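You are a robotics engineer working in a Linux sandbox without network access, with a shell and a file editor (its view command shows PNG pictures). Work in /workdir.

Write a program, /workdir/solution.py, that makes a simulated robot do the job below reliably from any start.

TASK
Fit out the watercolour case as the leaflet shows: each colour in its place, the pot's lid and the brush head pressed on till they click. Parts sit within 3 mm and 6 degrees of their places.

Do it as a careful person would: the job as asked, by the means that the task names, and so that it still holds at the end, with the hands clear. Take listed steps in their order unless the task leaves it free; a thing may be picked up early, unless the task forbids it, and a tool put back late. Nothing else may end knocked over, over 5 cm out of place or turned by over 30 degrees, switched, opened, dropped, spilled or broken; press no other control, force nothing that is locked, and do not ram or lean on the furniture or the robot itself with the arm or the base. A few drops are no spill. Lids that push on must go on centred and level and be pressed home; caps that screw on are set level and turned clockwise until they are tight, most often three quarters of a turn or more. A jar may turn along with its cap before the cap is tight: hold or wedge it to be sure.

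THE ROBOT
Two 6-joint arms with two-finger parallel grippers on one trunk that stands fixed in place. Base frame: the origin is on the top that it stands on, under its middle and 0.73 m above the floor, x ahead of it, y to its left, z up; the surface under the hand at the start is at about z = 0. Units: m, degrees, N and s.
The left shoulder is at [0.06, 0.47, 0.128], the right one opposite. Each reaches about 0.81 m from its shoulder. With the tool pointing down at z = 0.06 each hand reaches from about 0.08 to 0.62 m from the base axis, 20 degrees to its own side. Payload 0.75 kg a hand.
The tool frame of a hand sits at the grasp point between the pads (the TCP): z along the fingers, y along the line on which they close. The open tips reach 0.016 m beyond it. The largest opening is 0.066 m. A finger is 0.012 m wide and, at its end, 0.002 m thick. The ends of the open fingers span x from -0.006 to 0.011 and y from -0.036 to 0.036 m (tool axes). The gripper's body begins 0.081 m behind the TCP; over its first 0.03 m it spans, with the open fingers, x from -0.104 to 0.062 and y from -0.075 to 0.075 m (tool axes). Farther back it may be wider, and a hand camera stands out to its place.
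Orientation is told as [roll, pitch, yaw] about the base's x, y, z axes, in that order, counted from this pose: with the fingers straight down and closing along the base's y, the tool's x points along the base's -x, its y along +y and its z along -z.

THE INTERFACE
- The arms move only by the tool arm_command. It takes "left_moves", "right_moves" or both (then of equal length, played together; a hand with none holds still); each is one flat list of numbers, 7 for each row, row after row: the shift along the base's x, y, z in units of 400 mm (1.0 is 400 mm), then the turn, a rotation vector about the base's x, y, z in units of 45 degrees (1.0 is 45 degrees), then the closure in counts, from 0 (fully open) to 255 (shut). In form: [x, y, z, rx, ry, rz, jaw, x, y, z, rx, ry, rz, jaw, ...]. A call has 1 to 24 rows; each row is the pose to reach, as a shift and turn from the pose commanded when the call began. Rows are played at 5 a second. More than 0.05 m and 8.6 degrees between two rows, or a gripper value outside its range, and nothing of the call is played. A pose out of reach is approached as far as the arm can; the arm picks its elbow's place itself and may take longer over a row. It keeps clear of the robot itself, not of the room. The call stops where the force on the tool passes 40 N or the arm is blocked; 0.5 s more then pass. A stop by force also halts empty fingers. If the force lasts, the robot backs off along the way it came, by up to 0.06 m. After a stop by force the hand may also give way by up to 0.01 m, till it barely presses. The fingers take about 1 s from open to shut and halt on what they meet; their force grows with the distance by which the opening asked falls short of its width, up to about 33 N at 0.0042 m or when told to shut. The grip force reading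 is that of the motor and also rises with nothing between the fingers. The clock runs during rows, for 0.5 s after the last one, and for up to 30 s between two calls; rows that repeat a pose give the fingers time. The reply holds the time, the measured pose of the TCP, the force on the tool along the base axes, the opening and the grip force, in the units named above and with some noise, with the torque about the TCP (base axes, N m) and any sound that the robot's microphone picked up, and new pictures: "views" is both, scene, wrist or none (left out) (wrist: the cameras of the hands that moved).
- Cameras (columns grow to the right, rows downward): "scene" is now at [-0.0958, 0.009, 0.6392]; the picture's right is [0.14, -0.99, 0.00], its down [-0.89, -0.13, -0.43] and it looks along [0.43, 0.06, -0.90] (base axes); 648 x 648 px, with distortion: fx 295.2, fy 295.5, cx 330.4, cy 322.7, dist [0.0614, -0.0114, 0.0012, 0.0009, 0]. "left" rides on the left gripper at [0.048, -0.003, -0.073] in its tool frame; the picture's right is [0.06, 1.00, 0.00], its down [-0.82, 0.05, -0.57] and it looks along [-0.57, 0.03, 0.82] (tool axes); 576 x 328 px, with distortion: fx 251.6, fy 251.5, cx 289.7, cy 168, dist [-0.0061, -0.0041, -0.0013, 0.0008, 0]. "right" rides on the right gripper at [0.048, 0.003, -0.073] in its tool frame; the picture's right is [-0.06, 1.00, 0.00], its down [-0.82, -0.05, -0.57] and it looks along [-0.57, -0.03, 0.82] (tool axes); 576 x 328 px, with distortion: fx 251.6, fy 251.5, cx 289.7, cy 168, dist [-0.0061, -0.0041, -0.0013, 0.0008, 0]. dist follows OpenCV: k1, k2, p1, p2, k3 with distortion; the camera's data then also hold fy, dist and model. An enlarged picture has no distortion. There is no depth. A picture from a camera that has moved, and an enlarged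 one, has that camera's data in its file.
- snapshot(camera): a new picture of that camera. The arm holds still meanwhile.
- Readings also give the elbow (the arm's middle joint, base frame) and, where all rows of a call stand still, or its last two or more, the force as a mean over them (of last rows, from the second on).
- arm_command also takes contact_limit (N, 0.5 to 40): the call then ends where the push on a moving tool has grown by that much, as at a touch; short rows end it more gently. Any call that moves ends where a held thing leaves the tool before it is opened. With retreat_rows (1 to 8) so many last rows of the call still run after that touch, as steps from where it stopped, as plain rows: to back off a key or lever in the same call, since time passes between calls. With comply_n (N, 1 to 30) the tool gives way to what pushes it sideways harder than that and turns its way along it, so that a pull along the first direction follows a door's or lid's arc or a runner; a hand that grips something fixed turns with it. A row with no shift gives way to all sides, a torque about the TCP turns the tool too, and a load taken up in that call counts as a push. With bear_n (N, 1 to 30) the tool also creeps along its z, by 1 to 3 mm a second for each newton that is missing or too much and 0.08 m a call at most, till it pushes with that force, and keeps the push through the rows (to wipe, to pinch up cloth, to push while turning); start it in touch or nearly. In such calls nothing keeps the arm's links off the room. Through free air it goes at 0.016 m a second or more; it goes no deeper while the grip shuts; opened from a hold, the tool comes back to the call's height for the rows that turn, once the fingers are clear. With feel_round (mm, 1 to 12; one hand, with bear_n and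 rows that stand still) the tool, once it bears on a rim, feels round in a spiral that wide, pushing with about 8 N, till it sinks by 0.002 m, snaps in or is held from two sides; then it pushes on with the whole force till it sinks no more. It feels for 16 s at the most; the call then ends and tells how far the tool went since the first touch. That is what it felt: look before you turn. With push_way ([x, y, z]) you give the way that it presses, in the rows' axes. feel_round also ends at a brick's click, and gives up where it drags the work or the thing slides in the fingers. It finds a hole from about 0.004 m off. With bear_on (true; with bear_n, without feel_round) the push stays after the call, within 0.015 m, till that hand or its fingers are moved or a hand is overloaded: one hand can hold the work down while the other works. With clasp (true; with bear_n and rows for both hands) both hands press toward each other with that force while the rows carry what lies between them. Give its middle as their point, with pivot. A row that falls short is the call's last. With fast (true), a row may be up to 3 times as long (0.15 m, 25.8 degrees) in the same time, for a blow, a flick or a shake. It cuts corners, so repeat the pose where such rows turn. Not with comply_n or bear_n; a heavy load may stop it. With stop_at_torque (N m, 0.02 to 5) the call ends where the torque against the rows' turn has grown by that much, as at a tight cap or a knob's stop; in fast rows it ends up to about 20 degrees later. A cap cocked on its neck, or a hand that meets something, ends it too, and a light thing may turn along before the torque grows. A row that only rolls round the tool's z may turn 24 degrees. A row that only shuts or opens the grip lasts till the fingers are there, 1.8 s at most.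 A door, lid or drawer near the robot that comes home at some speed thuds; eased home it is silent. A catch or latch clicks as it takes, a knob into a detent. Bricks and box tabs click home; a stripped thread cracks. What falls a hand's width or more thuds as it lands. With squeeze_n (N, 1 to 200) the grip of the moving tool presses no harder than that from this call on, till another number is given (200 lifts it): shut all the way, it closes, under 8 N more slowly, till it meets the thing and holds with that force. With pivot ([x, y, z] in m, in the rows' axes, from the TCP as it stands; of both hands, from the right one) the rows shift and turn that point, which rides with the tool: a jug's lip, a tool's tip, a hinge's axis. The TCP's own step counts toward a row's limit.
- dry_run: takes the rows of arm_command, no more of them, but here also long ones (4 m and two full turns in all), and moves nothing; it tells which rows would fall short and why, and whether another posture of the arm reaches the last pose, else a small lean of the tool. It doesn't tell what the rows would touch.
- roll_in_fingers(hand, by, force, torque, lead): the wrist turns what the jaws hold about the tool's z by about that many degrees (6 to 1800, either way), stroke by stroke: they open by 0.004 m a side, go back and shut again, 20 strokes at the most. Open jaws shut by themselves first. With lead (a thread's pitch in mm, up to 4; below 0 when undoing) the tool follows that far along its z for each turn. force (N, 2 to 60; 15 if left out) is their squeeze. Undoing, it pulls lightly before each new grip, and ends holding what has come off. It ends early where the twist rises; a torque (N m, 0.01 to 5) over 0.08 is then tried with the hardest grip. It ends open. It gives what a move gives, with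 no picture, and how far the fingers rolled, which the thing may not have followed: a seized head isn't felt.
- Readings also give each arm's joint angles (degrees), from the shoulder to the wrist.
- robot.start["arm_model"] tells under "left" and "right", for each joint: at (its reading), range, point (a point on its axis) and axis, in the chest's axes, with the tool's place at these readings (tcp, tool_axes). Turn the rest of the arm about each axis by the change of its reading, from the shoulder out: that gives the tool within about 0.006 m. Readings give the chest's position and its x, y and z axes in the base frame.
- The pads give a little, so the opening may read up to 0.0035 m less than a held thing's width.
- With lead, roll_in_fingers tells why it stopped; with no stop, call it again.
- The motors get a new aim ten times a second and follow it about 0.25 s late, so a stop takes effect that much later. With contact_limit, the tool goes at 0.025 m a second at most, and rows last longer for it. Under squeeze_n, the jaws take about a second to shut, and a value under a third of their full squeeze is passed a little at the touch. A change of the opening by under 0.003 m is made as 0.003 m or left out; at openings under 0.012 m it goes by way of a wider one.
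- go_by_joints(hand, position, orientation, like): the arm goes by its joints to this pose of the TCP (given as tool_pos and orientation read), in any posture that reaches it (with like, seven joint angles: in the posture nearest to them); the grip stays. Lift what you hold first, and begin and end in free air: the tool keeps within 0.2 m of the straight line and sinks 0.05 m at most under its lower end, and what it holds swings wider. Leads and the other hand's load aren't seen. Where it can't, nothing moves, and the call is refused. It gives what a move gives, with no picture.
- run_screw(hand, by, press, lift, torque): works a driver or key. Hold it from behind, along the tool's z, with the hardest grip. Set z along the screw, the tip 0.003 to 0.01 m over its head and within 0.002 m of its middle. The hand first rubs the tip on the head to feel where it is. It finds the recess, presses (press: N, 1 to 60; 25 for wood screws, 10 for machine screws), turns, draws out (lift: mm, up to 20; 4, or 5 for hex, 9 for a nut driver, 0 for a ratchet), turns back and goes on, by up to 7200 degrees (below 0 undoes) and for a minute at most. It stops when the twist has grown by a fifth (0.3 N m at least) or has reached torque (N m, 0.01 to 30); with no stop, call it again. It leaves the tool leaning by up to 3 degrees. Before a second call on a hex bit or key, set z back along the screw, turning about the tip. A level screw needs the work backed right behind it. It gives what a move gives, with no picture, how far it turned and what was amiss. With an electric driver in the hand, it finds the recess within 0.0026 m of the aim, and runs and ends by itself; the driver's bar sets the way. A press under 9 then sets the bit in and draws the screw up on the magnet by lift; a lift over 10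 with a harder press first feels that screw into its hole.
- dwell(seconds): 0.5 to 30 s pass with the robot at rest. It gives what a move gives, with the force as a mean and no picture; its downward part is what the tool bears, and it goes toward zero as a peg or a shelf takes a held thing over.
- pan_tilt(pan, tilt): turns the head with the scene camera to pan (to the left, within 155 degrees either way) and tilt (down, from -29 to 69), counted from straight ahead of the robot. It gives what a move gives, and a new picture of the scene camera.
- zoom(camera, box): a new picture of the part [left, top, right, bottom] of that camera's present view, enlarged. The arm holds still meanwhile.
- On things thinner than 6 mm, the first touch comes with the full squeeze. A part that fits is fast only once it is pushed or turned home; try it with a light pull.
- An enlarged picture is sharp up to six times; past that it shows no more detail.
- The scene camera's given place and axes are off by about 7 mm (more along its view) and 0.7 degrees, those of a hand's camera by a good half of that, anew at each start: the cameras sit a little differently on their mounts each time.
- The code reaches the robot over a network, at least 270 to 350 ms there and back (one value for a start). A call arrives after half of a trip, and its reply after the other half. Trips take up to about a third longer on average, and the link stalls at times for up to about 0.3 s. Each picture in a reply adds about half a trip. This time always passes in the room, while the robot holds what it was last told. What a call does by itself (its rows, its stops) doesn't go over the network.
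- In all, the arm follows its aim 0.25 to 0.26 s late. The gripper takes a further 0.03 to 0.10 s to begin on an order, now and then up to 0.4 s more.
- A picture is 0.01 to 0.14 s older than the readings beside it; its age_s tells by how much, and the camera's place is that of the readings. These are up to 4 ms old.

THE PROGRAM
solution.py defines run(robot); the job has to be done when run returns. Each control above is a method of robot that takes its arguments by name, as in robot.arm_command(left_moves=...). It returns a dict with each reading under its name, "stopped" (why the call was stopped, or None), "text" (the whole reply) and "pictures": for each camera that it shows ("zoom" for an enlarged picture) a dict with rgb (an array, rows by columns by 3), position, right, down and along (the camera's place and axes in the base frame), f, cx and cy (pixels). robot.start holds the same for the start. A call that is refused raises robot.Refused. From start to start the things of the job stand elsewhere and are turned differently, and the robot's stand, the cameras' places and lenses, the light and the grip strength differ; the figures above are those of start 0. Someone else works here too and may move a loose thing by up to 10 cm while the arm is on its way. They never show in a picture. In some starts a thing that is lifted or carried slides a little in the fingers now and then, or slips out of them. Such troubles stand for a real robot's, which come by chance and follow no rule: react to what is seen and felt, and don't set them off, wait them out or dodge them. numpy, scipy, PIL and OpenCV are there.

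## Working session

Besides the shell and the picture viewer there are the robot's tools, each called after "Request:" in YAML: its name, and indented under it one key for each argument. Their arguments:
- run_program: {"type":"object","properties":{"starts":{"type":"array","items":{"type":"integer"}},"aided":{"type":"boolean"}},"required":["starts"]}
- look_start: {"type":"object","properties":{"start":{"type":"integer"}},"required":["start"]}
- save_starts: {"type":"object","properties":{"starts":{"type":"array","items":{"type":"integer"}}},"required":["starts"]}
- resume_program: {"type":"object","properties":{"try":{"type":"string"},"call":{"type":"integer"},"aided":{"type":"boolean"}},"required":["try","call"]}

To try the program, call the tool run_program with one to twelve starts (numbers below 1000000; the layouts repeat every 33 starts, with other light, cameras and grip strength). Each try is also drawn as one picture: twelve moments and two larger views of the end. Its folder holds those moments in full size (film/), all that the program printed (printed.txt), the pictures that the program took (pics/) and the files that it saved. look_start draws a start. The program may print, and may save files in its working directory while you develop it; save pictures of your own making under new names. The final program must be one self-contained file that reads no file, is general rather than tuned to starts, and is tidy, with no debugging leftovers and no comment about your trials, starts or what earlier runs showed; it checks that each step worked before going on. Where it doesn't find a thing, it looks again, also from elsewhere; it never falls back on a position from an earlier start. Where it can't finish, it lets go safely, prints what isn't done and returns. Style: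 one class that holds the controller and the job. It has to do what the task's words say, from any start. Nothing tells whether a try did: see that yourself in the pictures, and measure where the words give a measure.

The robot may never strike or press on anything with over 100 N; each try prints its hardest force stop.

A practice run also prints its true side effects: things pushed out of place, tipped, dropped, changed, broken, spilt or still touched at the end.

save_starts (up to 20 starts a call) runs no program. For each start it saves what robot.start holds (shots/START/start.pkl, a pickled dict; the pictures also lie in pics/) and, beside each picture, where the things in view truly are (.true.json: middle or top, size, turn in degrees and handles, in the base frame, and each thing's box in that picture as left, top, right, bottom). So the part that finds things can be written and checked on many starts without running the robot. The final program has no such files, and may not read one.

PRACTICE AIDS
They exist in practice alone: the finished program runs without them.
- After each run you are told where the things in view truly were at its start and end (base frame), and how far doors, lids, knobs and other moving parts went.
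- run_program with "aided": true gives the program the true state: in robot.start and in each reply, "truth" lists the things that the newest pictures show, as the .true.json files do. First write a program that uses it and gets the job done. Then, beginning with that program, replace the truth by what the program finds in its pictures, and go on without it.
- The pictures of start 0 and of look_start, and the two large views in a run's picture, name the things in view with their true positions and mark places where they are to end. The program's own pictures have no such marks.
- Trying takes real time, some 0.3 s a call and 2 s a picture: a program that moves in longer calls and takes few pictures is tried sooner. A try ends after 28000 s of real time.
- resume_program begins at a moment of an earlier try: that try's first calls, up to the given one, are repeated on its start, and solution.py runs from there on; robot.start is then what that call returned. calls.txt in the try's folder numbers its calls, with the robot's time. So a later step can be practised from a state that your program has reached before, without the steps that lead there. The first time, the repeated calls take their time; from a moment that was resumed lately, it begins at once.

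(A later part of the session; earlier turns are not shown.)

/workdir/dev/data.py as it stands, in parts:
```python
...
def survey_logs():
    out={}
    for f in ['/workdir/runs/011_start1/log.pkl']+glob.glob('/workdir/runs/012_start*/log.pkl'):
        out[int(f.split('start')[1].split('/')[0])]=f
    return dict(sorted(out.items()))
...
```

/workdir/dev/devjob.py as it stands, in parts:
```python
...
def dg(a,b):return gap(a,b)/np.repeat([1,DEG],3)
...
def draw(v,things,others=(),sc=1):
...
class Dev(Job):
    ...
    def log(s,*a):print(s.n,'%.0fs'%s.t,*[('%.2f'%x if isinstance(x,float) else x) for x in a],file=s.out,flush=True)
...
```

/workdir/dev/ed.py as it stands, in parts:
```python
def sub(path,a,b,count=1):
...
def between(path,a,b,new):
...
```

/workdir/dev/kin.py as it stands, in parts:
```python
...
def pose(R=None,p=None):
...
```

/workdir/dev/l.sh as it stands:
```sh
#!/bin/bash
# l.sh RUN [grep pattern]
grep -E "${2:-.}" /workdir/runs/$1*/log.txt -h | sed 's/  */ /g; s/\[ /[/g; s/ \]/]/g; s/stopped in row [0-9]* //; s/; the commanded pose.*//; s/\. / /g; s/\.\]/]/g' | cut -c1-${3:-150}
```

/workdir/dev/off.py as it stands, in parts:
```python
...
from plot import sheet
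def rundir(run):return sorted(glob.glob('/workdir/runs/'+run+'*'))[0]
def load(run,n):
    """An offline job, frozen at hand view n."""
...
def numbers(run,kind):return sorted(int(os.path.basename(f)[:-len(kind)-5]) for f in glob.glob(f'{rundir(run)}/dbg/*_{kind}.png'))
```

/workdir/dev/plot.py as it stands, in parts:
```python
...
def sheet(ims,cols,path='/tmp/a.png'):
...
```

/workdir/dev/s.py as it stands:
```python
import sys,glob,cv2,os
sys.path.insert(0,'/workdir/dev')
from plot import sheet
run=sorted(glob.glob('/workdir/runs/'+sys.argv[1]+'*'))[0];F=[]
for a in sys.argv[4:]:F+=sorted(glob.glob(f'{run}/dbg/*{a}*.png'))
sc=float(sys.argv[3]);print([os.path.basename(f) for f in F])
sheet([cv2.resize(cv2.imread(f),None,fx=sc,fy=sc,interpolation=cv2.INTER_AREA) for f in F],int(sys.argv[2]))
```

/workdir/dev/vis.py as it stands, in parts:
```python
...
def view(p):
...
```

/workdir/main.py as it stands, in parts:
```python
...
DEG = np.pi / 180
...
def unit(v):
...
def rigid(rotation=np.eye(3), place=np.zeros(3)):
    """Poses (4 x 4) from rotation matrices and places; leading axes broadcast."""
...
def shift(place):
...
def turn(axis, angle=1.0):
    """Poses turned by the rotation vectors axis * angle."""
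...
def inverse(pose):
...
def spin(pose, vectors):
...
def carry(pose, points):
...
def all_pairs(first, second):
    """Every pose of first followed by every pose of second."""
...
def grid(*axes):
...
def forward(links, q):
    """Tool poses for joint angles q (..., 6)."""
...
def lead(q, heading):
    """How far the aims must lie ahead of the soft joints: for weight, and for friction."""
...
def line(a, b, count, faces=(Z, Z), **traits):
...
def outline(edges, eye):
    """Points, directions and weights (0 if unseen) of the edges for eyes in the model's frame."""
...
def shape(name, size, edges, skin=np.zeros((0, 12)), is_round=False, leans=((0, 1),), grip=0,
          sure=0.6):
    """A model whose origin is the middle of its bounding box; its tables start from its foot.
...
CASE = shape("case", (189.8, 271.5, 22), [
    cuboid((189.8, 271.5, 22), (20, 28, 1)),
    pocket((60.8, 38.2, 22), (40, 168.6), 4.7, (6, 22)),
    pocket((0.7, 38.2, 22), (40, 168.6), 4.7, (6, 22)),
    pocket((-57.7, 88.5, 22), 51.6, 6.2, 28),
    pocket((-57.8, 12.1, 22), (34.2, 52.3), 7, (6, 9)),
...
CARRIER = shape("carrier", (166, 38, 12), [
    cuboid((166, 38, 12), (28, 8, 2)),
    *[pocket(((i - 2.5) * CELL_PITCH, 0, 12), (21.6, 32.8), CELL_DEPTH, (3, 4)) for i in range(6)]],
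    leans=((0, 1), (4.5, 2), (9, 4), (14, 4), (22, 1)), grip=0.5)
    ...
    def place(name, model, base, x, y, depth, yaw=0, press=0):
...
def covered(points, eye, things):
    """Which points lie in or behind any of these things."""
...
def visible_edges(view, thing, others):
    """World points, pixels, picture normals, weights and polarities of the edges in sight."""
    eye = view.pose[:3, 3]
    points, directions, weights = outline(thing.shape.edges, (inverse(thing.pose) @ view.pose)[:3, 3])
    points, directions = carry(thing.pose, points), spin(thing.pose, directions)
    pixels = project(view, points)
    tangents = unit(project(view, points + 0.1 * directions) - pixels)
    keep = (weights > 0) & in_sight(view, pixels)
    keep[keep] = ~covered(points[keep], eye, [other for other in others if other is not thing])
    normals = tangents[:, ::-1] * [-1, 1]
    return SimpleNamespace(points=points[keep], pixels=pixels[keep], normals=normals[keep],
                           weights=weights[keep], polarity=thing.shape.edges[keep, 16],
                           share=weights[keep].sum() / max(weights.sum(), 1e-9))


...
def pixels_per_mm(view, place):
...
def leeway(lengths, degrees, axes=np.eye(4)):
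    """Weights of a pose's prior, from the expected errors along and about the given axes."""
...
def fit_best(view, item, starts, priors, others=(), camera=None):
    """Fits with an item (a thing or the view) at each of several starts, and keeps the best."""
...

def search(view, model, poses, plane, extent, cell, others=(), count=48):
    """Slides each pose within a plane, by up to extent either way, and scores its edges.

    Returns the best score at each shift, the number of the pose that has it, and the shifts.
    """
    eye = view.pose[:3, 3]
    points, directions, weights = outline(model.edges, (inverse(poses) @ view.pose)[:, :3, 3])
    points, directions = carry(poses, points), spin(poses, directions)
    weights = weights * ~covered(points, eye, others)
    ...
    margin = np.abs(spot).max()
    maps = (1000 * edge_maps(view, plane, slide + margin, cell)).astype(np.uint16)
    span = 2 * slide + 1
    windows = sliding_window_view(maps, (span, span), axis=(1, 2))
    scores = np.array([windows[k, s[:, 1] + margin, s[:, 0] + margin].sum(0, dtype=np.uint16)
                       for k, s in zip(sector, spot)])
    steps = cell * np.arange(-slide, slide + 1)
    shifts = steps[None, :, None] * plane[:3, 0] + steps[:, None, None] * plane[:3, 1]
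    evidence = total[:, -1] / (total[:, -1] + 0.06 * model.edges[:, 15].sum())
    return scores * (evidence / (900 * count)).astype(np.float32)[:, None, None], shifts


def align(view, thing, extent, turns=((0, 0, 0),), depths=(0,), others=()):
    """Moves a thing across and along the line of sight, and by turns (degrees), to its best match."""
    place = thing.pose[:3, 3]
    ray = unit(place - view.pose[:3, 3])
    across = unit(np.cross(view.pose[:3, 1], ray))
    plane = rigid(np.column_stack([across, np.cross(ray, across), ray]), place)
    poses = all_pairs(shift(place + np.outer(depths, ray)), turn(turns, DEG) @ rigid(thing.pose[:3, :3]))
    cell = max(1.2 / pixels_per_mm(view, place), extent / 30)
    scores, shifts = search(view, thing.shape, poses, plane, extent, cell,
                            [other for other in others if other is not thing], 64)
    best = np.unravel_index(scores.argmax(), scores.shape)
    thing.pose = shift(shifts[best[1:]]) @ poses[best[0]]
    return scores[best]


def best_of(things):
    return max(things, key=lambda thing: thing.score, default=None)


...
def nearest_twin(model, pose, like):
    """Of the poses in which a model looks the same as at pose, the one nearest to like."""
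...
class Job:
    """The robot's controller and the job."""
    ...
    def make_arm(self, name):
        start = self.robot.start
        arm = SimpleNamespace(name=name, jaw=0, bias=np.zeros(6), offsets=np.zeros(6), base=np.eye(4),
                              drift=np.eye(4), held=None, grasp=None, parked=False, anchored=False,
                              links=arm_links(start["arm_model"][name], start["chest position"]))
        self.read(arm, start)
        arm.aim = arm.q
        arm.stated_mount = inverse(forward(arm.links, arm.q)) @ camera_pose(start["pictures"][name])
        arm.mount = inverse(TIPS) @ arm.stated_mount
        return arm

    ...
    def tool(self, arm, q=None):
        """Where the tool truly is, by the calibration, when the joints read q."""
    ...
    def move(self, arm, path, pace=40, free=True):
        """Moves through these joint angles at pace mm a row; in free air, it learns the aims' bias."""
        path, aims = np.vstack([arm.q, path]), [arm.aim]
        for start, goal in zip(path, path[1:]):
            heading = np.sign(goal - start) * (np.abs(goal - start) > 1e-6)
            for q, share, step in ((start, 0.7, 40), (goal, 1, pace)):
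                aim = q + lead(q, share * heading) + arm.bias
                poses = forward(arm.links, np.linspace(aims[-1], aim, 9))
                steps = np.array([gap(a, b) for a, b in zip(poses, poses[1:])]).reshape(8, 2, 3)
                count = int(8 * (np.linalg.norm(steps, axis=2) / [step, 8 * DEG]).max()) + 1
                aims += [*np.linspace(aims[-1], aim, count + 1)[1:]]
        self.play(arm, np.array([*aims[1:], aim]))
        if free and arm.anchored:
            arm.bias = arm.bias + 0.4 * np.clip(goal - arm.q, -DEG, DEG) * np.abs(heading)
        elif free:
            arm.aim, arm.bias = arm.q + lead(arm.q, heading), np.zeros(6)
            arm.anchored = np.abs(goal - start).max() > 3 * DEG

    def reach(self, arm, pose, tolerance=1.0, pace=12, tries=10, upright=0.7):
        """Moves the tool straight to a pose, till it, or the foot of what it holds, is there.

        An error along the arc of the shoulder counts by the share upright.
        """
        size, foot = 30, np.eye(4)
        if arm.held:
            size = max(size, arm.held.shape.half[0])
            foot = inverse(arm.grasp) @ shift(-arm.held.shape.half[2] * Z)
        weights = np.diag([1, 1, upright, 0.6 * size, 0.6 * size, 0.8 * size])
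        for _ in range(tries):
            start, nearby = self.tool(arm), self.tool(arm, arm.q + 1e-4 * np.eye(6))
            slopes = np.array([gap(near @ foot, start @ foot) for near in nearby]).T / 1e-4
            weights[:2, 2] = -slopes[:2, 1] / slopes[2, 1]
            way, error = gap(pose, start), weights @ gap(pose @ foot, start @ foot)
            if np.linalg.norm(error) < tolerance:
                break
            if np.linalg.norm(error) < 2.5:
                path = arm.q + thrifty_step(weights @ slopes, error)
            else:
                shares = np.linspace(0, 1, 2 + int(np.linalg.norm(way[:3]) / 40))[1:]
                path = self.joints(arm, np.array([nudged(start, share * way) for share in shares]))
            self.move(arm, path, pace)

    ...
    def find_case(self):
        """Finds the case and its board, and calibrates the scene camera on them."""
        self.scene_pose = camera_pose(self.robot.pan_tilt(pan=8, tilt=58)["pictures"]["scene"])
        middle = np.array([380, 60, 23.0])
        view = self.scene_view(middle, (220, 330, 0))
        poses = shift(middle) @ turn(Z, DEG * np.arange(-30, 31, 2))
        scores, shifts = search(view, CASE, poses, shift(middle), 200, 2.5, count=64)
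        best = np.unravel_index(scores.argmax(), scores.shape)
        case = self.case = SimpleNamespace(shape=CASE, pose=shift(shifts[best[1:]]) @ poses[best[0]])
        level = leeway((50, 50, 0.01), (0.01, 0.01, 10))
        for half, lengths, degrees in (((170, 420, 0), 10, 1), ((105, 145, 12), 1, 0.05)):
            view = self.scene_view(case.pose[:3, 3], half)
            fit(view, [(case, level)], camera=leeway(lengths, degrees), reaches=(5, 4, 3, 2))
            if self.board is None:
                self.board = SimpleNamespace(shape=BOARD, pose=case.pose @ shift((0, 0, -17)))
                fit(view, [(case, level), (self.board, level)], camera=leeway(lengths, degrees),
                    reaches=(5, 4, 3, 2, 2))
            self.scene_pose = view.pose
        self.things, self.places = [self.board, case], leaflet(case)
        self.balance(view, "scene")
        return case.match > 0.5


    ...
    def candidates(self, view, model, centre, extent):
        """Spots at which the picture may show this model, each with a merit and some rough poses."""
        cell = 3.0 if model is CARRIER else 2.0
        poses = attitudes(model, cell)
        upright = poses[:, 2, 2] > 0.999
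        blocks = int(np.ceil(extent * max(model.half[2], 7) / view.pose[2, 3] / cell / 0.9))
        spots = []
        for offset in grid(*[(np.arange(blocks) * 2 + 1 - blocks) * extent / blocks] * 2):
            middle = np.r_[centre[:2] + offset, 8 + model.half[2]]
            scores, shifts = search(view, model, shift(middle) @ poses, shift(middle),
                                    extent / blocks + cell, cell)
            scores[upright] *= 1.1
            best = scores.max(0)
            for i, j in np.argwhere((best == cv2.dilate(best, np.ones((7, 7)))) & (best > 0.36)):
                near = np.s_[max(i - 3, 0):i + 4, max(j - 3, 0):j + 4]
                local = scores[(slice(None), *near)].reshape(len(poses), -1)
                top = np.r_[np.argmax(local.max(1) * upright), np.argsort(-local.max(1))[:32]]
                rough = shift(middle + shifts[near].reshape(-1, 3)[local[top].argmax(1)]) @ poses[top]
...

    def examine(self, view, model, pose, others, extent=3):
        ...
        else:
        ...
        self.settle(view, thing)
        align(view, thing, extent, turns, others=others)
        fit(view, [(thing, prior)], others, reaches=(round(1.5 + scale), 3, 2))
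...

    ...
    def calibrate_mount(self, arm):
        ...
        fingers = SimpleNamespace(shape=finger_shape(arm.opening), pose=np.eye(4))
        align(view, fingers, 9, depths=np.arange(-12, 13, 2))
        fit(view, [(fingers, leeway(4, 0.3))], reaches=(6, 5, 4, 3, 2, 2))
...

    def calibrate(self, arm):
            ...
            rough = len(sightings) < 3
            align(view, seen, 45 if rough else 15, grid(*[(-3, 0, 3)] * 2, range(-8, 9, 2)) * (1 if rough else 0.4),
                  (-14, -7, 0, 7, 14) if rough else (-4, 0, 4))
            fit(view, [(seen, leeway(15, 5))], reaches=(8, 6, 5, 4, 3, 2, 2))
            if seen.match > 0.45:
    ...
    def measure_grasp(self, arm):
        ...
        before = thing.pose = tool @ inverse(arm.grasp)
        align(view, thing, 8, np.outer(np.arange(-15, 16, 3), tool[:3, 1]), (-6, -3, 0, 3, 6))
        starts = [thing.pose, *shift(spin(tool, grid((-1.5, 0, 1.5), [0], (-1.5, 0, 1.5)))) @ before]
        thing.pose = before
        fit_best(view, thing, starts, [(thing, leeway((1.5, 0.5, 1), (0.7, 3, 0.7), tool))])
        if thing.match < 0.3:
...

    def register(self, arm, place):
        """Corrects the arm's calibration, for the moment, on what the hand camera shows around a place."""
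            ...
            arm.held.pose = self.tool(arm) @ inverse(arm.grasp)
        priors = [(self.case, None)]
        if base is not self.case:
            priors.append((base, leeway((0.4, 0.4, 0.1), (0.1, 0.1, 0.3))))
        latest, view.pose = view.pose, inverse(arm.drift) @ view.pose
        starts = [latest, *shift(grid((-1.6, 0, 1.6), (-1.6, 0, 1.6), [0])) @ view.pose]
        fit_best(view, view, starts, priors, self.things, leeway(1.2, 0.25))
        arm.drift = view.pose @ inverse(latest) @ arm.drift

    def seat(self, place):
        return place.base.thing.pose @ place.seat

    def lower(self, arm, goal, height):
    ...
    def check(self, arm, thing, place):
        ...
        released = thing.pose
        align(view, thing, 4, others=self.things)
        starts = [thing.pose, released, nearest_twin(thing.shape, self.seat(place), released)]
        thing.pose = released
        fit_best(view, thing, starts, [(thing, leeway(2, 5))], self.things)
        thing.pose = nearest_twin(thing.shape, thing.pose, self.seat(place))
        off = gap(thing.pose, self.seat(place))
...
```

```bash
cd /workdir/dev && cat > an2.py <<'EOF'
from off import *
for f in sorted(glob.glob('/workdir/runs/'+sys.argv[1]+'*/log.pkl')):
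    L=pickle.load(open(f,'rb'));links=L['arms'][0]['links'];D=[d for d in L['pics'] if d['arm']=='left']
    A=[];
    for d in D:
        q=d['q'];T=forward(links,q);Jm=np.array([gap(p,T) for p in forward(links,q+1e-5*np.eye(6))]).T/1e-5;Jm[:3]/=1000
        tau=Jm.T@np.r_[d['f'],d['m']]
        A.append(np.r_[(d['aim']-q-lead(q,0)-d['bias'])/DEG,tau,(q-d['q0'])/DEG,d['anchored'],bool(d['k']),d['t']])
    A=np.array(A);print(f,len(A));ok=(A[:,18]>0)&(A[:,19]==0)
    ims=[]
    for j in range(6):
        x,y=A[ok,j],A[ok,6+j];k=np.polyfit(x,y,1);print(j,k,'res',np.std(y-np.polyval(k,x)).round(3),'sd',x.std().round(2),y.std().round(2))
        im=np.full((330,330,3),255,np.uint8);sy=140/np.abs(y).max()
        cv2.line(im,(165,0),(165,330),(200,)*3);cv2.line(im,(0,165),(330,165),(200,)*3);cv2.putText(im,'%.2f'%np.abs(y).max(),(2,14),0,.5,0)
        for a,b,m in zip(x,y,A[ok,12+j]):cv2.circle(im,(int(165+a*120),int(165-b*sy)),2,(0,0,255) if m>.05 else (255,0,0) if m<-.05 else (0,150,0),-1)
        ims.append(im)
    if 'start3' in f:sheet(ims,3)
EOF
python an2.py 024
```

```text
/workdir/runs/024_start1/log.pkl 624
0 [-0.27  0.03] res 0.28 sd 0.1 0.28
1 [-1.03  0.27] res 0.741 sd 0.56 0.94
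2 [-0.99  0.08] res 1.32 sd 0.22 1.34
3 [-0.07  0.01] res 0.118 sd 0.16 0.12
4 [-1.11 -0.04] res 0.945 sd 0.25 0.98
5 [-0.14 -0.  ] res 0.04 sd 0.21 0.05
/workdir/runs/024_start3/log.pkl 913
0 [-0.71  0.04] res 0.326 sd 0.1 0.33
1 [-0.94  0.22] res 0.795 sd 0.59 0.97
2 [-1.2  -0.04] res 1.395 sd 0.26 1.43
3 [-0.12  0.02] res 0.118 sd 0.16 0.12
4 [-0.83 -0.1 ] res 1.099 sd 0.26 1.12
5 [-0.14  0.01] res 0.045 sd 0.2 0.05
/workdir/runs/024_start5/log.pkl 853
0 [-0.39  0.06] res 0.346 sd 0.17 0.35
1 [-0.76  0.34] res 0.713 sd 0.56 0.83
2 [-1.98  0.18] res 1.216 sd 0.3 1.35
3 [-0.18  0.02] res 0.148 sd 0.22 0.15
4 [-0.17 -0.  ] res 0.974 sd 0.26 0.98
5 [-0.13  0.  ] res 0.053 sd 0.31 0.07
```

View /tmp/a.png

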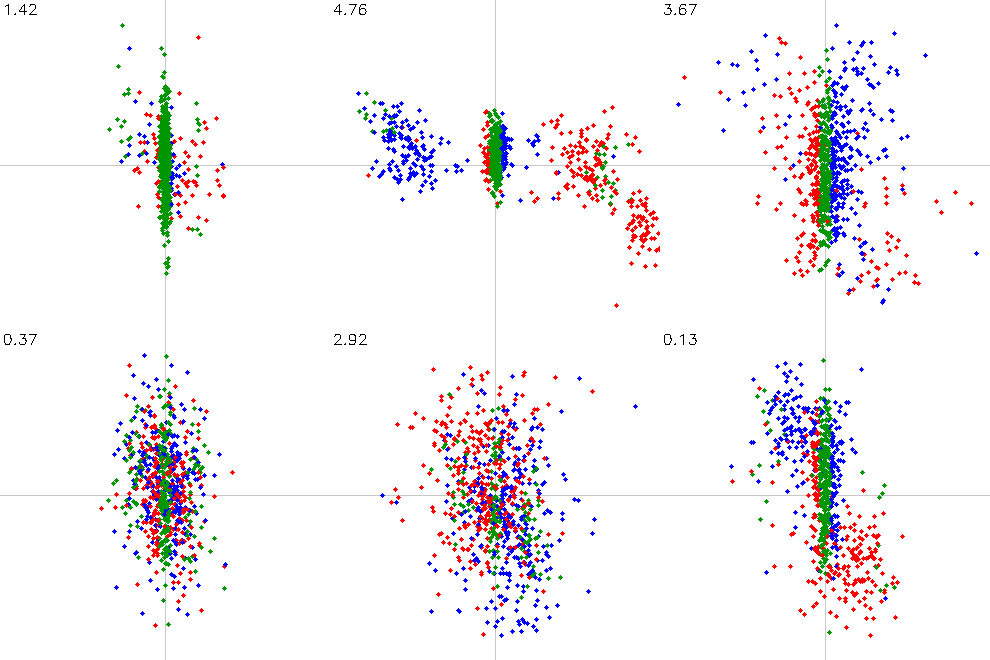

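```bash
cd /workdir/dev && cat > an3.py <<'EOF'
from off import *
L=pickle.load(open('/workdir/runs/024_start3/log.pkl','rb'));links=L['arms'][0]['links'];D=[d for d in L['pics'] if d['arm']=='left']
D=[d for d in D if 330<d['t']<570]
ims=[]
for j in range(6):
    im=np.full((170,1100,3),255,np.uint8);cv2.line(im,(0,85),(1100,85),(200,)*3);ref=np.median([(d['aim']-d['q']-lead(d['q'],0))[j] for d in D])/DEG
    for y in(-.5,.5):cv2.line(im,(0,int(85-y*75)),(1100,int(85-y*75)),(230,)*3)
    for k,d in enumerate(D):
        e=(d['aim']-d['q']-lead(d['q'],0))[j]/DEG-ref;m=(d['q']-d['q0'])[j]/DEG
        cv2.circle(im,(int(5+k*1090/len(D)),int(85-e*75)),3,(0,0,255) if m>.07 else (255,0,0) if m<-.07 else (0,170,0),-1)
    cv2.putText(im,f'q{j} ref {ref:.2f}',(2,14),0,.5,0);ims.append(im)
sheet(ims,1);print(len(D))
for d in D[60:84]:print('%.0f'%d['t'],d['rows'],'daim',(d['aim']-d['a0'])/DEG,'dq',(d['q']-d['q0'])/DEG)
EOF
python an3.py
```

```text
140
440 3 daim [-0.   -0.01 -0.02 -0.05 -0.11  0.93] dq [ 0.05  0.   -0.01 -0.13  0.07  1.19]
442 3 daim [ 0.05  0.   -0.01 -0.13  0.07 -0.93] dq [-0.01  0.01 -0.01  0.19  0.05 -0.99]
443 3 daim [-0.01  0.   -0.01 -0.07  0.05  0.71] dq [-0.01 -0.03  0.04 -0.2  -0.08  0.39]
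444 3 daim [-0.01 -0.03  0.04  0.08 -0.08 -0.72] dq [ 0.01  0.01 -0.01  0.05  0.07 -0.41]
446 3 daim [ 0.01  0.01 -0.01  0.05  0.07  0.74] dq [-0.   -0.02  0.03  0.08  0.08  0.06]
447 3 daim [-0.   -0.02  0.03 -0.12 -0.21  0.15] dq [-0.01 -0.02  0.   -0.04 -0.07  0.31]
449 3 daim [-0.01 -0.02  0.    0.14 -0.05 -0.29] dq [-0.03  0.02 -0.04 -0.07  0.09 -0.  ]
450 3 daim [-0.03  0.02 -0.04  0.16 -0.04 -0.47] dq [-0.02 -0.03  0.01  0.33 -0.37 -0.56]
452 3 daim [-0.02 -0.02  0.01 -0.26  0.29  0.79] dq [ 0.07 -0.02  0.04 -0.3   0.2   0.8 ]
453 3 daim [ 0.07 -0.02  0.04  0.03 -0.11 -0.7 ] dq [-0.05 -0.02  0.    0.2   0.1  -0.34]
455 3 daim [-0.05 -0.02  0.   -0.04 -0.15  0.3 ] dq [ 0.02 -0.   -0.01 -0.24 -0.05  0.03]
456 3 daim [ 0.02 -0.   -0.01  0.05  0.16 -0.43] dq [ 0.01  0.01 -0.02  0.06  0.09 -0.41]
458 7 daim [ 0.01  1.69 -0.02  0.06  0.09  0.16] dq [-0.    0.5  -0.15 -0.1   0.07  0.39]
460 5 daim [-0.   -2.28 -0.15 -0.1   0.07  0.39] dq [-0.01 -0.26  0.03  0.01  0.08 -0.05]
463 3 daim [-0.68  1.5  -0.67  1.79  0.14 -1.43] dq [-0.27  0.08 -0.26  1.52  0.19 -0.85]
464 3 daim [ 0.23 -1.53  0.57  0.22 -0.52 -0.14] dq [-0.01 -0.12 -0.04  0.06 -0.2  -0.05]
465 3 daim [-0.01  0.71 -0.04  0.14  0.15 -0.11] dq [-0.08 -0.02 -0.01  0.22 -0.04  0.01]
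467 3 daim [-0.08 -0.02 -0.01  0.24 -0.04 -0.19] dq [-0.12 -0.02  0.01  0.34 -0.04 -0.38]
468 3 daim [-0.12 -0.02  0.01  0.29 -0.04 -0.21] dq [0. 0. 0. 0. 0. 0.]
470 3 daim [ 0.    0.    0.    0.11  0.   -0.07] dq [-0.03 -0.05  0.07  0.07 -0.11 -0.06]
471 3 daim [-0.03 -0.05  0.08  0.15 -0.11 -0.09] dq [-0.09  0.    0.01  0.18 -0.04 -0.27]
473 3 daim [-0.09  0.    0.01  0.26 -0.04  0.26] dq [-0.11 -0.02  0.01  0.31  0.   -0.06]
474 3 daim [-0.11 -0.02  0.01  0.27  0.   -0.62] dq [-0.05 -0.02  0.01  0.17  0.   -0.13]
476 3 daim [-0.05 -0.02  0.01  0.17  0.   -0.17] dq [-0.06 -0.03  0.03  0.18 -0.03 -0.23]
```

View /tmp/a.png

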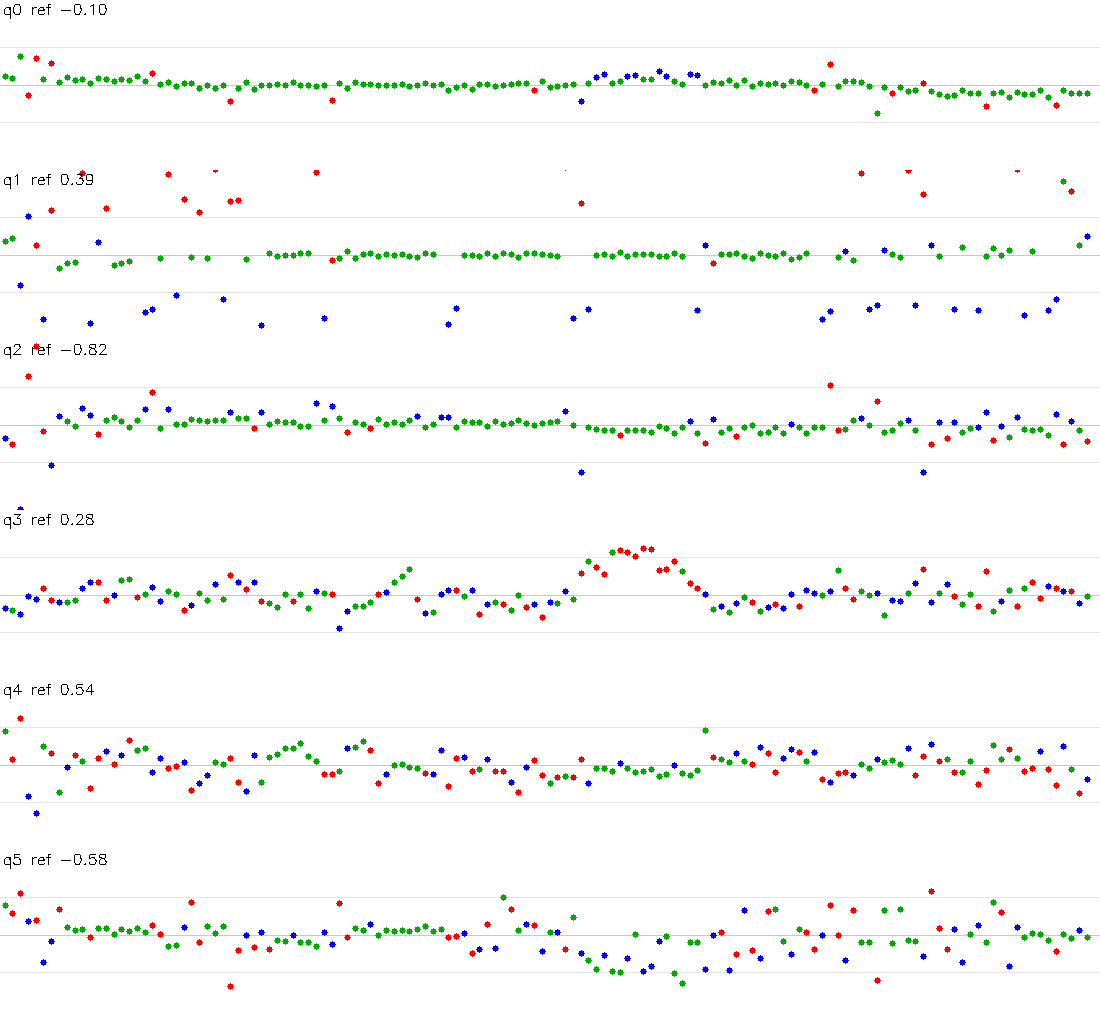

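```bash
cd /workdir && dev/l.sh 024_start3 "plunge|reg|grasp|lower|CHECK|BEAR" 125 | sed -n 3,19p;  python dev/s.py 024_start3 2 1.0 028_register 029_check 032_register 050_register 054_register 065_register
```

```text
18 176s lower -6.00 [0.72 -0.14 -2.19 -0.05] -> [-0.6 1.62 -2.26 0.69 0.2 0.2] f [-1 -9 4]
20 219s grasp 0.68 [-0.03 0.04 2.3 -0.09 -0.83 0.06]
21 219s reg 0.51 0.51 [2.46 1.5 -0.93 0.29 0.02 0.05]
22 223s grasp 0.71 [-0 0.02 0.03 -0.08 -0.01 0]
23 223s reg 0.49 0.49 [2.48 1.49 -1.15 0.36 0.04 0.07]
23 246s plunge False 15 h 1.7 [-1 1.2 -0.1 -0.3 0] -> [-0.6 0.4 5.1] f [3 -1 6]
24 248s grasp 0.70 [-0.04 -0 0.02 -0.01 -0.4 0.01]
25 248s reg 0.51 0.51 [2.4 1.47 -1.15 0.42 0.07 0.06]
25 272s plunge False 15 h 4.5 [0.4 0.5 0.5 0.1 -0.1] -> [-0.6 -0.4 4.9] f [-5 5 5]
26 274s grasp 0.68 [0.06 0.03 -0.03 -0.07 0.48 -0.03]
27 274s reg 0.50 0.50 [2.53 1.34 -1.13 0.45 0.11 0.03]
27 297s plunge False 15 h 4.2 [-0.6 -0.4 -0.1 0.3 0] -> [-0.4 -1.5 4.9] f [-2 3 6]
27 305s BEAR 10 {'feel_round': 3} 8s [1.33 1.31 -0.97 0.82 0.89 0.42] f [-2 2 10] [[0.0017, 0.0022, -0.0059]] (left hand): it
28 312s reg 0.55 0.55 [2.78 1.22 -0.02 0.21 -0.04 0.03]
29 312s CHECK far carrier True 0.75 [0.57 0.28 1.49 0.03 0.21 -0.08]
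31 345s grasp 0.76 [-1.22 0.06 -1.24 0.04 -1.38 -0.06]
32 345s reg 0.29 0.32 [1.37 1.64 0.58 0.06 0.16 0.01] base [-0.24 0.05 0.1]
['028_register.png', '029_check.png', '032_register.png', '050_register.png', '054_register.png', '065_register.png']
```

View /tmp/a.png

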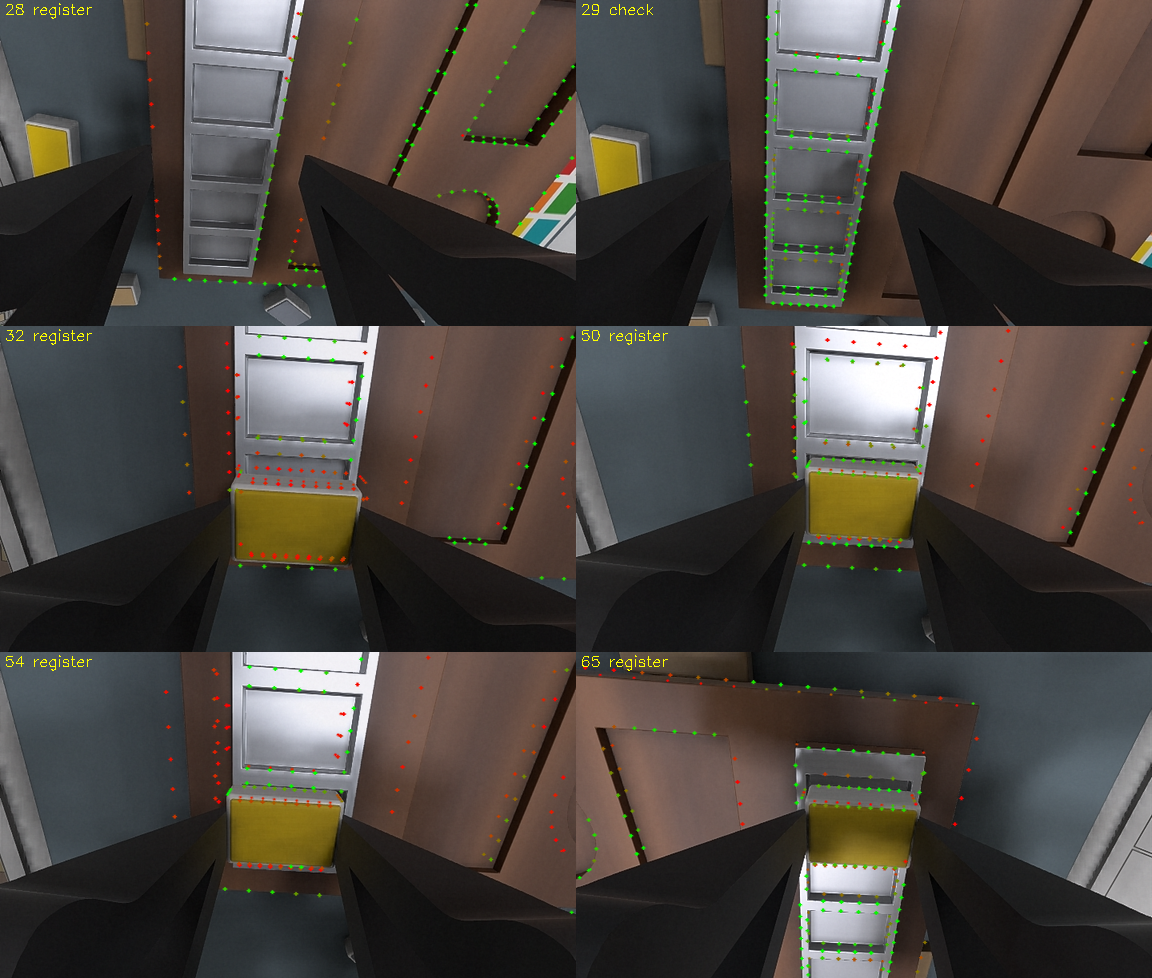

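```bash
cd /workdir && cat > /tmp/e.py <<'EOF'
import sys;sys.path.insert(0,'/workdir/dev')
from ed import *
between('src/c_vision.py','def align(','def best_of(','''def matches(view, thing, extent, turns=((0, 0, 0),), depths=(0,), others=(), count=1):
    """The best poses of a thing when moved across and along the line of sight, and by turns (degrees)."""
    edges = visible_edges(view, thing, others)
    if len(edges.points) < 8:
        return thing.pose[None]
    middle = edges.points.mean(0)
    ray = unit(middle - view.pose[:3, 3])
    across = unit(np.cross(view.pose[:3, 1], ray))
    plane = rigid(np.column_stack([across, np.cross(ray, across), ray]), middle)
    poses = all_pairs(shift(middle + np.outer(depths, ray)), turn(turns, DEG) @ shift(-middle) @ thing.pose)
    cell = max(1.2 / pixels_per_mm(view, middle), extent / 30)
    scores, shifts = search(view, thing.shape.edges[edges.rows], poses, plane, extent, cell, 64)
    best = scores.max(0)
    peaks = np.argwhere(best == cv2.dilate(best, np.ones((5, 5))))
    peaks = peaks[np.argsort(-best[tuple(peaks.T)])[:count]]
    return np.array([shift(shifts[i, j]) @ poses[scores[:, i, j].argmax()] for i, j in peaks])


''')
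sub('src/c_vision.py','def search(view, model, poses, plane, extent, cell, others=(), count=48):','def search(view, edges, poses, plane, extent, cell, count=48):')
sub('src/c_vision.py','''    eye = view.pose[:3, 3]
    points, directions, weights = outline(model.edges, (inverse(poses) @ view.pose)[:, :3, 3])
    points, directions = carry(poses, points), spin(poses, directions)
    weights = weights * ~covered(points, eye, others)
''','''    points, directions, weights = outline(edges, (inverse(poses) @ view.pose)[:, :3, 3])
    points, directions = carry(poses, points), spin(poses, directions)
''')
sub('src/c_vision.py','0.06 * model.edges[:, 15].sum())\n    return scores','0.06 * edges[:, 15].sum())\n    return scores')
sub('src/c_vision.py','''                           share=weights[keep].sum() / max(weights.sum(), 1e-9))''','''                           rows=keep, share=weights[keep].sum() / max(weights.sum(), 1e-9))''')
sub('src/e_job.py','search(view, CASE, poses,','search(view, CASE.edges, poses,')
sub('src/f_detect.py','search(view, model, shift(middle)','search(view, model.edges, shift(middle)')
sub('src/f_detect.py','align(view, thing, extent, turns, others=others)','thing.pose = matches(view, thing, extent, turns, others=others)[0]')
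sub('src/h_calibrate.py','align(view, fingers, 9, depths=np.arange(-12, 13, 2))','fingers.pose = matches(view, fingers, 9, depths=np.arange(-12, 13, 2))[0]')
sub('src/h_calibrate.py','''            align(view, seen, 45 if rough else 15, grid(*[(-3, 0, 3)] * 2, range(-8, 9, 2)) * (1 if rough else 0.4),
                  (-14, -7, 0, 7, 14) if rough else (-4, 0, 4))
''','''            doubt = 1 if rough else 0.35
            seen.pose = matches(view, seen, 45 * doubt, doubt * grid(*[(-3, 0, 3)] * 2, range(-8, 9, 2)),
                                doubt * np.arange(-14, 15, 7))[0]
''')
sub('src/i_handle.py','''        align(view, thing, 8, np.outer(np.arange(-15, 16, 3), tool[:3, 1]), (-6, -3, 0, 3, 6))
        starts = [thing.pose, *shift(spin(tool, grid((-1.5, 0, 1.5), [0], (-1.5, 0, 1.5)))) @ before]
        thing.pose = before
''','''        turns = np.outer(np.arange(-15, 16, 3), tool[:3, 1])
        starts = [*matches(view, thing, 8, turns, (-6, -3, 0, 3, 6), count=2),
                  *shift(spin(tool, grid((-1.5, 0, 1.5), [0], (-1.5, 0, 1.5)))) @ before]
''')
between('src/i_handle.py','        priors = [(self.case, None)]','        arm.drift = view.pose','''        priors = [(self.case, None)]
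        if base is not self.case:
            base.pose = nearest_twin(base.shape, self.seat(place.base), base.pose)
            priors.append((base, leeway((0.8, 0.8, 0.3), (0.2, 0.2, 0.5) if base.shape is CARRIER else 1)))
        latest, starts = view.pose, [view.pose]
        for thing, _ in priors:
            found = matches(view, thing, 9, grid([0], [0], (-1, 0, 1)), (-4, -2, 0, 2, 4), self.things, 3)
            starts += [*(thing.pose @ inverse(found) @ latest)]
        view.pose = inverse(arm.drift) @ latest
        fit_best(view, view, starts, priors, self.things, leeway((3, 3, 1.2), (0.25, 0.25, 0.7)))
''')
sub('src/i_handle.py','''        align(view, thing, 4, others=self.things)
        starts = [thing.pose, released, nearest_twin(thing.shape, self.seat(place), released)]
        thing.pose = released
        fit_best(view, thing, starts, [(thing, leeway(2, 5))], self.things)
''','''        starts = [*matches(view, thing, 5, others=self.things, count=2), released,
                  nearest_twin(thing.shape, self.seat(place), released)]
        fit_best(view, thing, starts, [(thing, leeway((2, 2, 1), (1.5, 1.5, 3)))], self.things)
''')
sub('src/e_job.py',' * np.abs(heading)\n','\n')
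sub('src/e_job.py','''        size, foot = 30, np.eye(4)
        if arm.held:
            size = max(size, arm.held.shape.half[0])
            foot = inverse(arm.grasp) @ shift(-arm.held.shape.half[2] * Z)
        weights = np.diag([1, 1, upright, 0.6 * size, 0.6 * size, 0.8 * size])
''','''        levers, foot = (20, 20, 20), np.eye(4)
        if arm.held:
            model = arm.held.shape
            size, foot = model.half[:2].max(), inverse(arm.grasp) @ shift(-model.half[2] * Z)
            levers = max(size / 2, 12), max(size / 2, 12), 3 if model.is_round else 0.8 * size
        weights = np.diag([1, 1, upright, *levers])
''')
EOF
python /tmp/e.py && ./build.sh && grep -n "align(" main.py; cat > dev/reg.py <<'EOF'
from off import *
run=sys.argv[1];ims=[];N=[int(a) for a in sys.argv[2:]] or numbers(run,'register')
for n in N:
    J=load(run,n);pl=next(p for p in J.places if p.name==J.p['tag']);a=J.arm
    if pl.base.thing is None:pl.base.thing=min([t for t in J.things if t.shape is pl.base.shape],key=lambda t:np.linalg.norm((t.pose-J.seat(pl.base))[:3,3]))
    t=time.time();Job.register(J,a,pl);T=J.tool(a);b=pl.base.thing
    print(n,pl.name,'%.2f %.2f'%(J.case.match,b.match),dg(T,inverse(a.drift)@T).round(1),dg(b.pose,nearest_twin(b.shape,J.seat(pl.base),b.pose)).round(1) if b is not J.case else '','%.1fs'%(time.time()-t))
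    if a.held:a.held.pose=T@inverse(a.grasp)
    ims.append(draw(J.view,[J.case,b]+[a.held]*bool(a.held),J.things))
sheet(ims[:6],2)
EOF
cd dev; python reg.py 024_start3 28 32 50 54 65 21 23 34 36 38 40 52 56 59 63 67 69 75 85 87 89 116 118 120
```

```text
28 far carrier 0.56 0.56 [ 2.6  1.3 -0.6  0.4  0.1  0.1]  0.1s
32 yellow 0.46 0.61 [ 3.5  2.2 -0.7  0.1  0.1  0.1] [ 0.1  1.   0.2  0.1  0.  -0.1] 0.2s
50 yellow 0.41 0.64 [ 3.3  2.  -1.3  0.3  0.1  0.1] [-0.4  1.1  0.2  0.1  0.   0.1] 0.2s
54 yellow 0.45 0.60 [ 6.1 -0.1 -1.   0.1  0.2 -0.7] [-0.4  1.1  0.2  0.1  0.   0. ] 0.2s
65 yellow 0.46 0.63 [ 3.2 -2.  -0.8  0.1 -0.  -0.9] [ 0.2  0.8  0.   0.   0.  -0.1] 0.2s
21 far carrier 0.48 0.48 [ 2.6  2.3 -0.6  0.  -0.   0.4]  0.1s
23 far carrier 0.49 0.49 [ 2.5  1.5 -1.2  0.4  0.   0.1]  0.1s
34 yellow 0.43 0.64 [ 3.4  2.2 -1.1  0.1  0.2  0.2] [0.2 1.  0.2 0.1 0.  0. ] 0.2s
36 yellow 0.43 0.63 [ 3.4  2.2 -0.9  0.1  0.1  0.2] [0.2 1.  0.2 0.1 0.  0. ] 0.2s
38 yellow 0.42 0.64 [ 3.2  2.4 -1.1  0.2  0.1  0.3] [ 0.   1.   0.2  0.1  0.  -0. ] 0.2s
40 yellow 0.41 0.63 [ 3.1  2.2 -1.2  0.2  0.1  0.2] [ 0.3  0.3  0.2  0.1  0.  -0. ] 0.2s
52 yellow 0.36 0.62 [ 6.3  0.3 -1.   0.1  0.2 -0.8] [-0.4  1.1  0.2  0.   0.   0. ] 0.2s
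56 yellow 0.43 0.61 [ 6.1  0.1 -1.   0.   0.1 -0.6] [-0.3  1.1  0.2  0.1  0.   0.1] 0.2s
59 yellow 0.53 0.65 [ 6.6  0.2 -0.6  0.1  0.2 -0.8] [-0.4  1.1  0.2  0.1 -0.  -0. ] 0.2s
63 yellow 0.47 0.62 [ 3.4 -2.3 -1.2 -0.1  0.1 -0.9] [ 0.2  0.9  0.   0.   0.  -0. ] 0.2s
67 yellow 0.47 0.64 [ 3.2 -2.2 -0.9 -0.2 -0.2 -0.8] [ 0.1  0.8  0.1 -0.   0.   0.1] 0.2s
69 yellow 0.46 0.66 [ 3.  -2.3 -0.9 -0.2 -0.2 -0.8] [-0.4  0.6  0.1  0.  -0.   0.1] 0.2s
75 yellow 0.47 0.62 [ 3.1 -2.3 -1.  -0.1  0.  -0.8] [-0.3  0.8  0.1  0.   0.   0.1] 0.2s
85 red 0.21 0.54 [ 2.3 -1.  -2.4 -0.1  0.1 -1. ] [-0.3 -0.   0.   0.  -0.  -0.1] 0.2s
87 red 0.16 0.53 [ 2.5 -0.9 -2.5 -0.   0.1 -0.7] [ 0.1 -0.   0.   0.1 -0.   0.2] 0.2s
89 red 0.24 0.51 [ 3.  -1.  -2.2  0.1  0.3 -0.9] [ 0.2 -0.   0.   0.  -0.   0. ] 0.2s
116 blue 0.33 0.29 [-0.1 -2.8 -1.1 -0.2  0.  -0.8] [-0.1 -0.9  0.1 -0.1 -0.  -0.1] 0.1s
118 blue 0.26 0.40 [-0.1 -3.1 -1.6 -0.4 -0.2 -0.7] [-0.3 -1.1  0.2 -0.1 -0.  -0.1] 0.1s
120 blue 0.19 0.38 [-0.3 -3.  -1.3 -0.5 -0.3 -1.2] [-0.1 -0.7  0.2 -0.1  0.  -0. ] 0.2s
```

```bash
cd /workdir/dev; python reg.py 024_start3 32 54 65 87 116 120 >/dev/null
```

```text
(no output)
```

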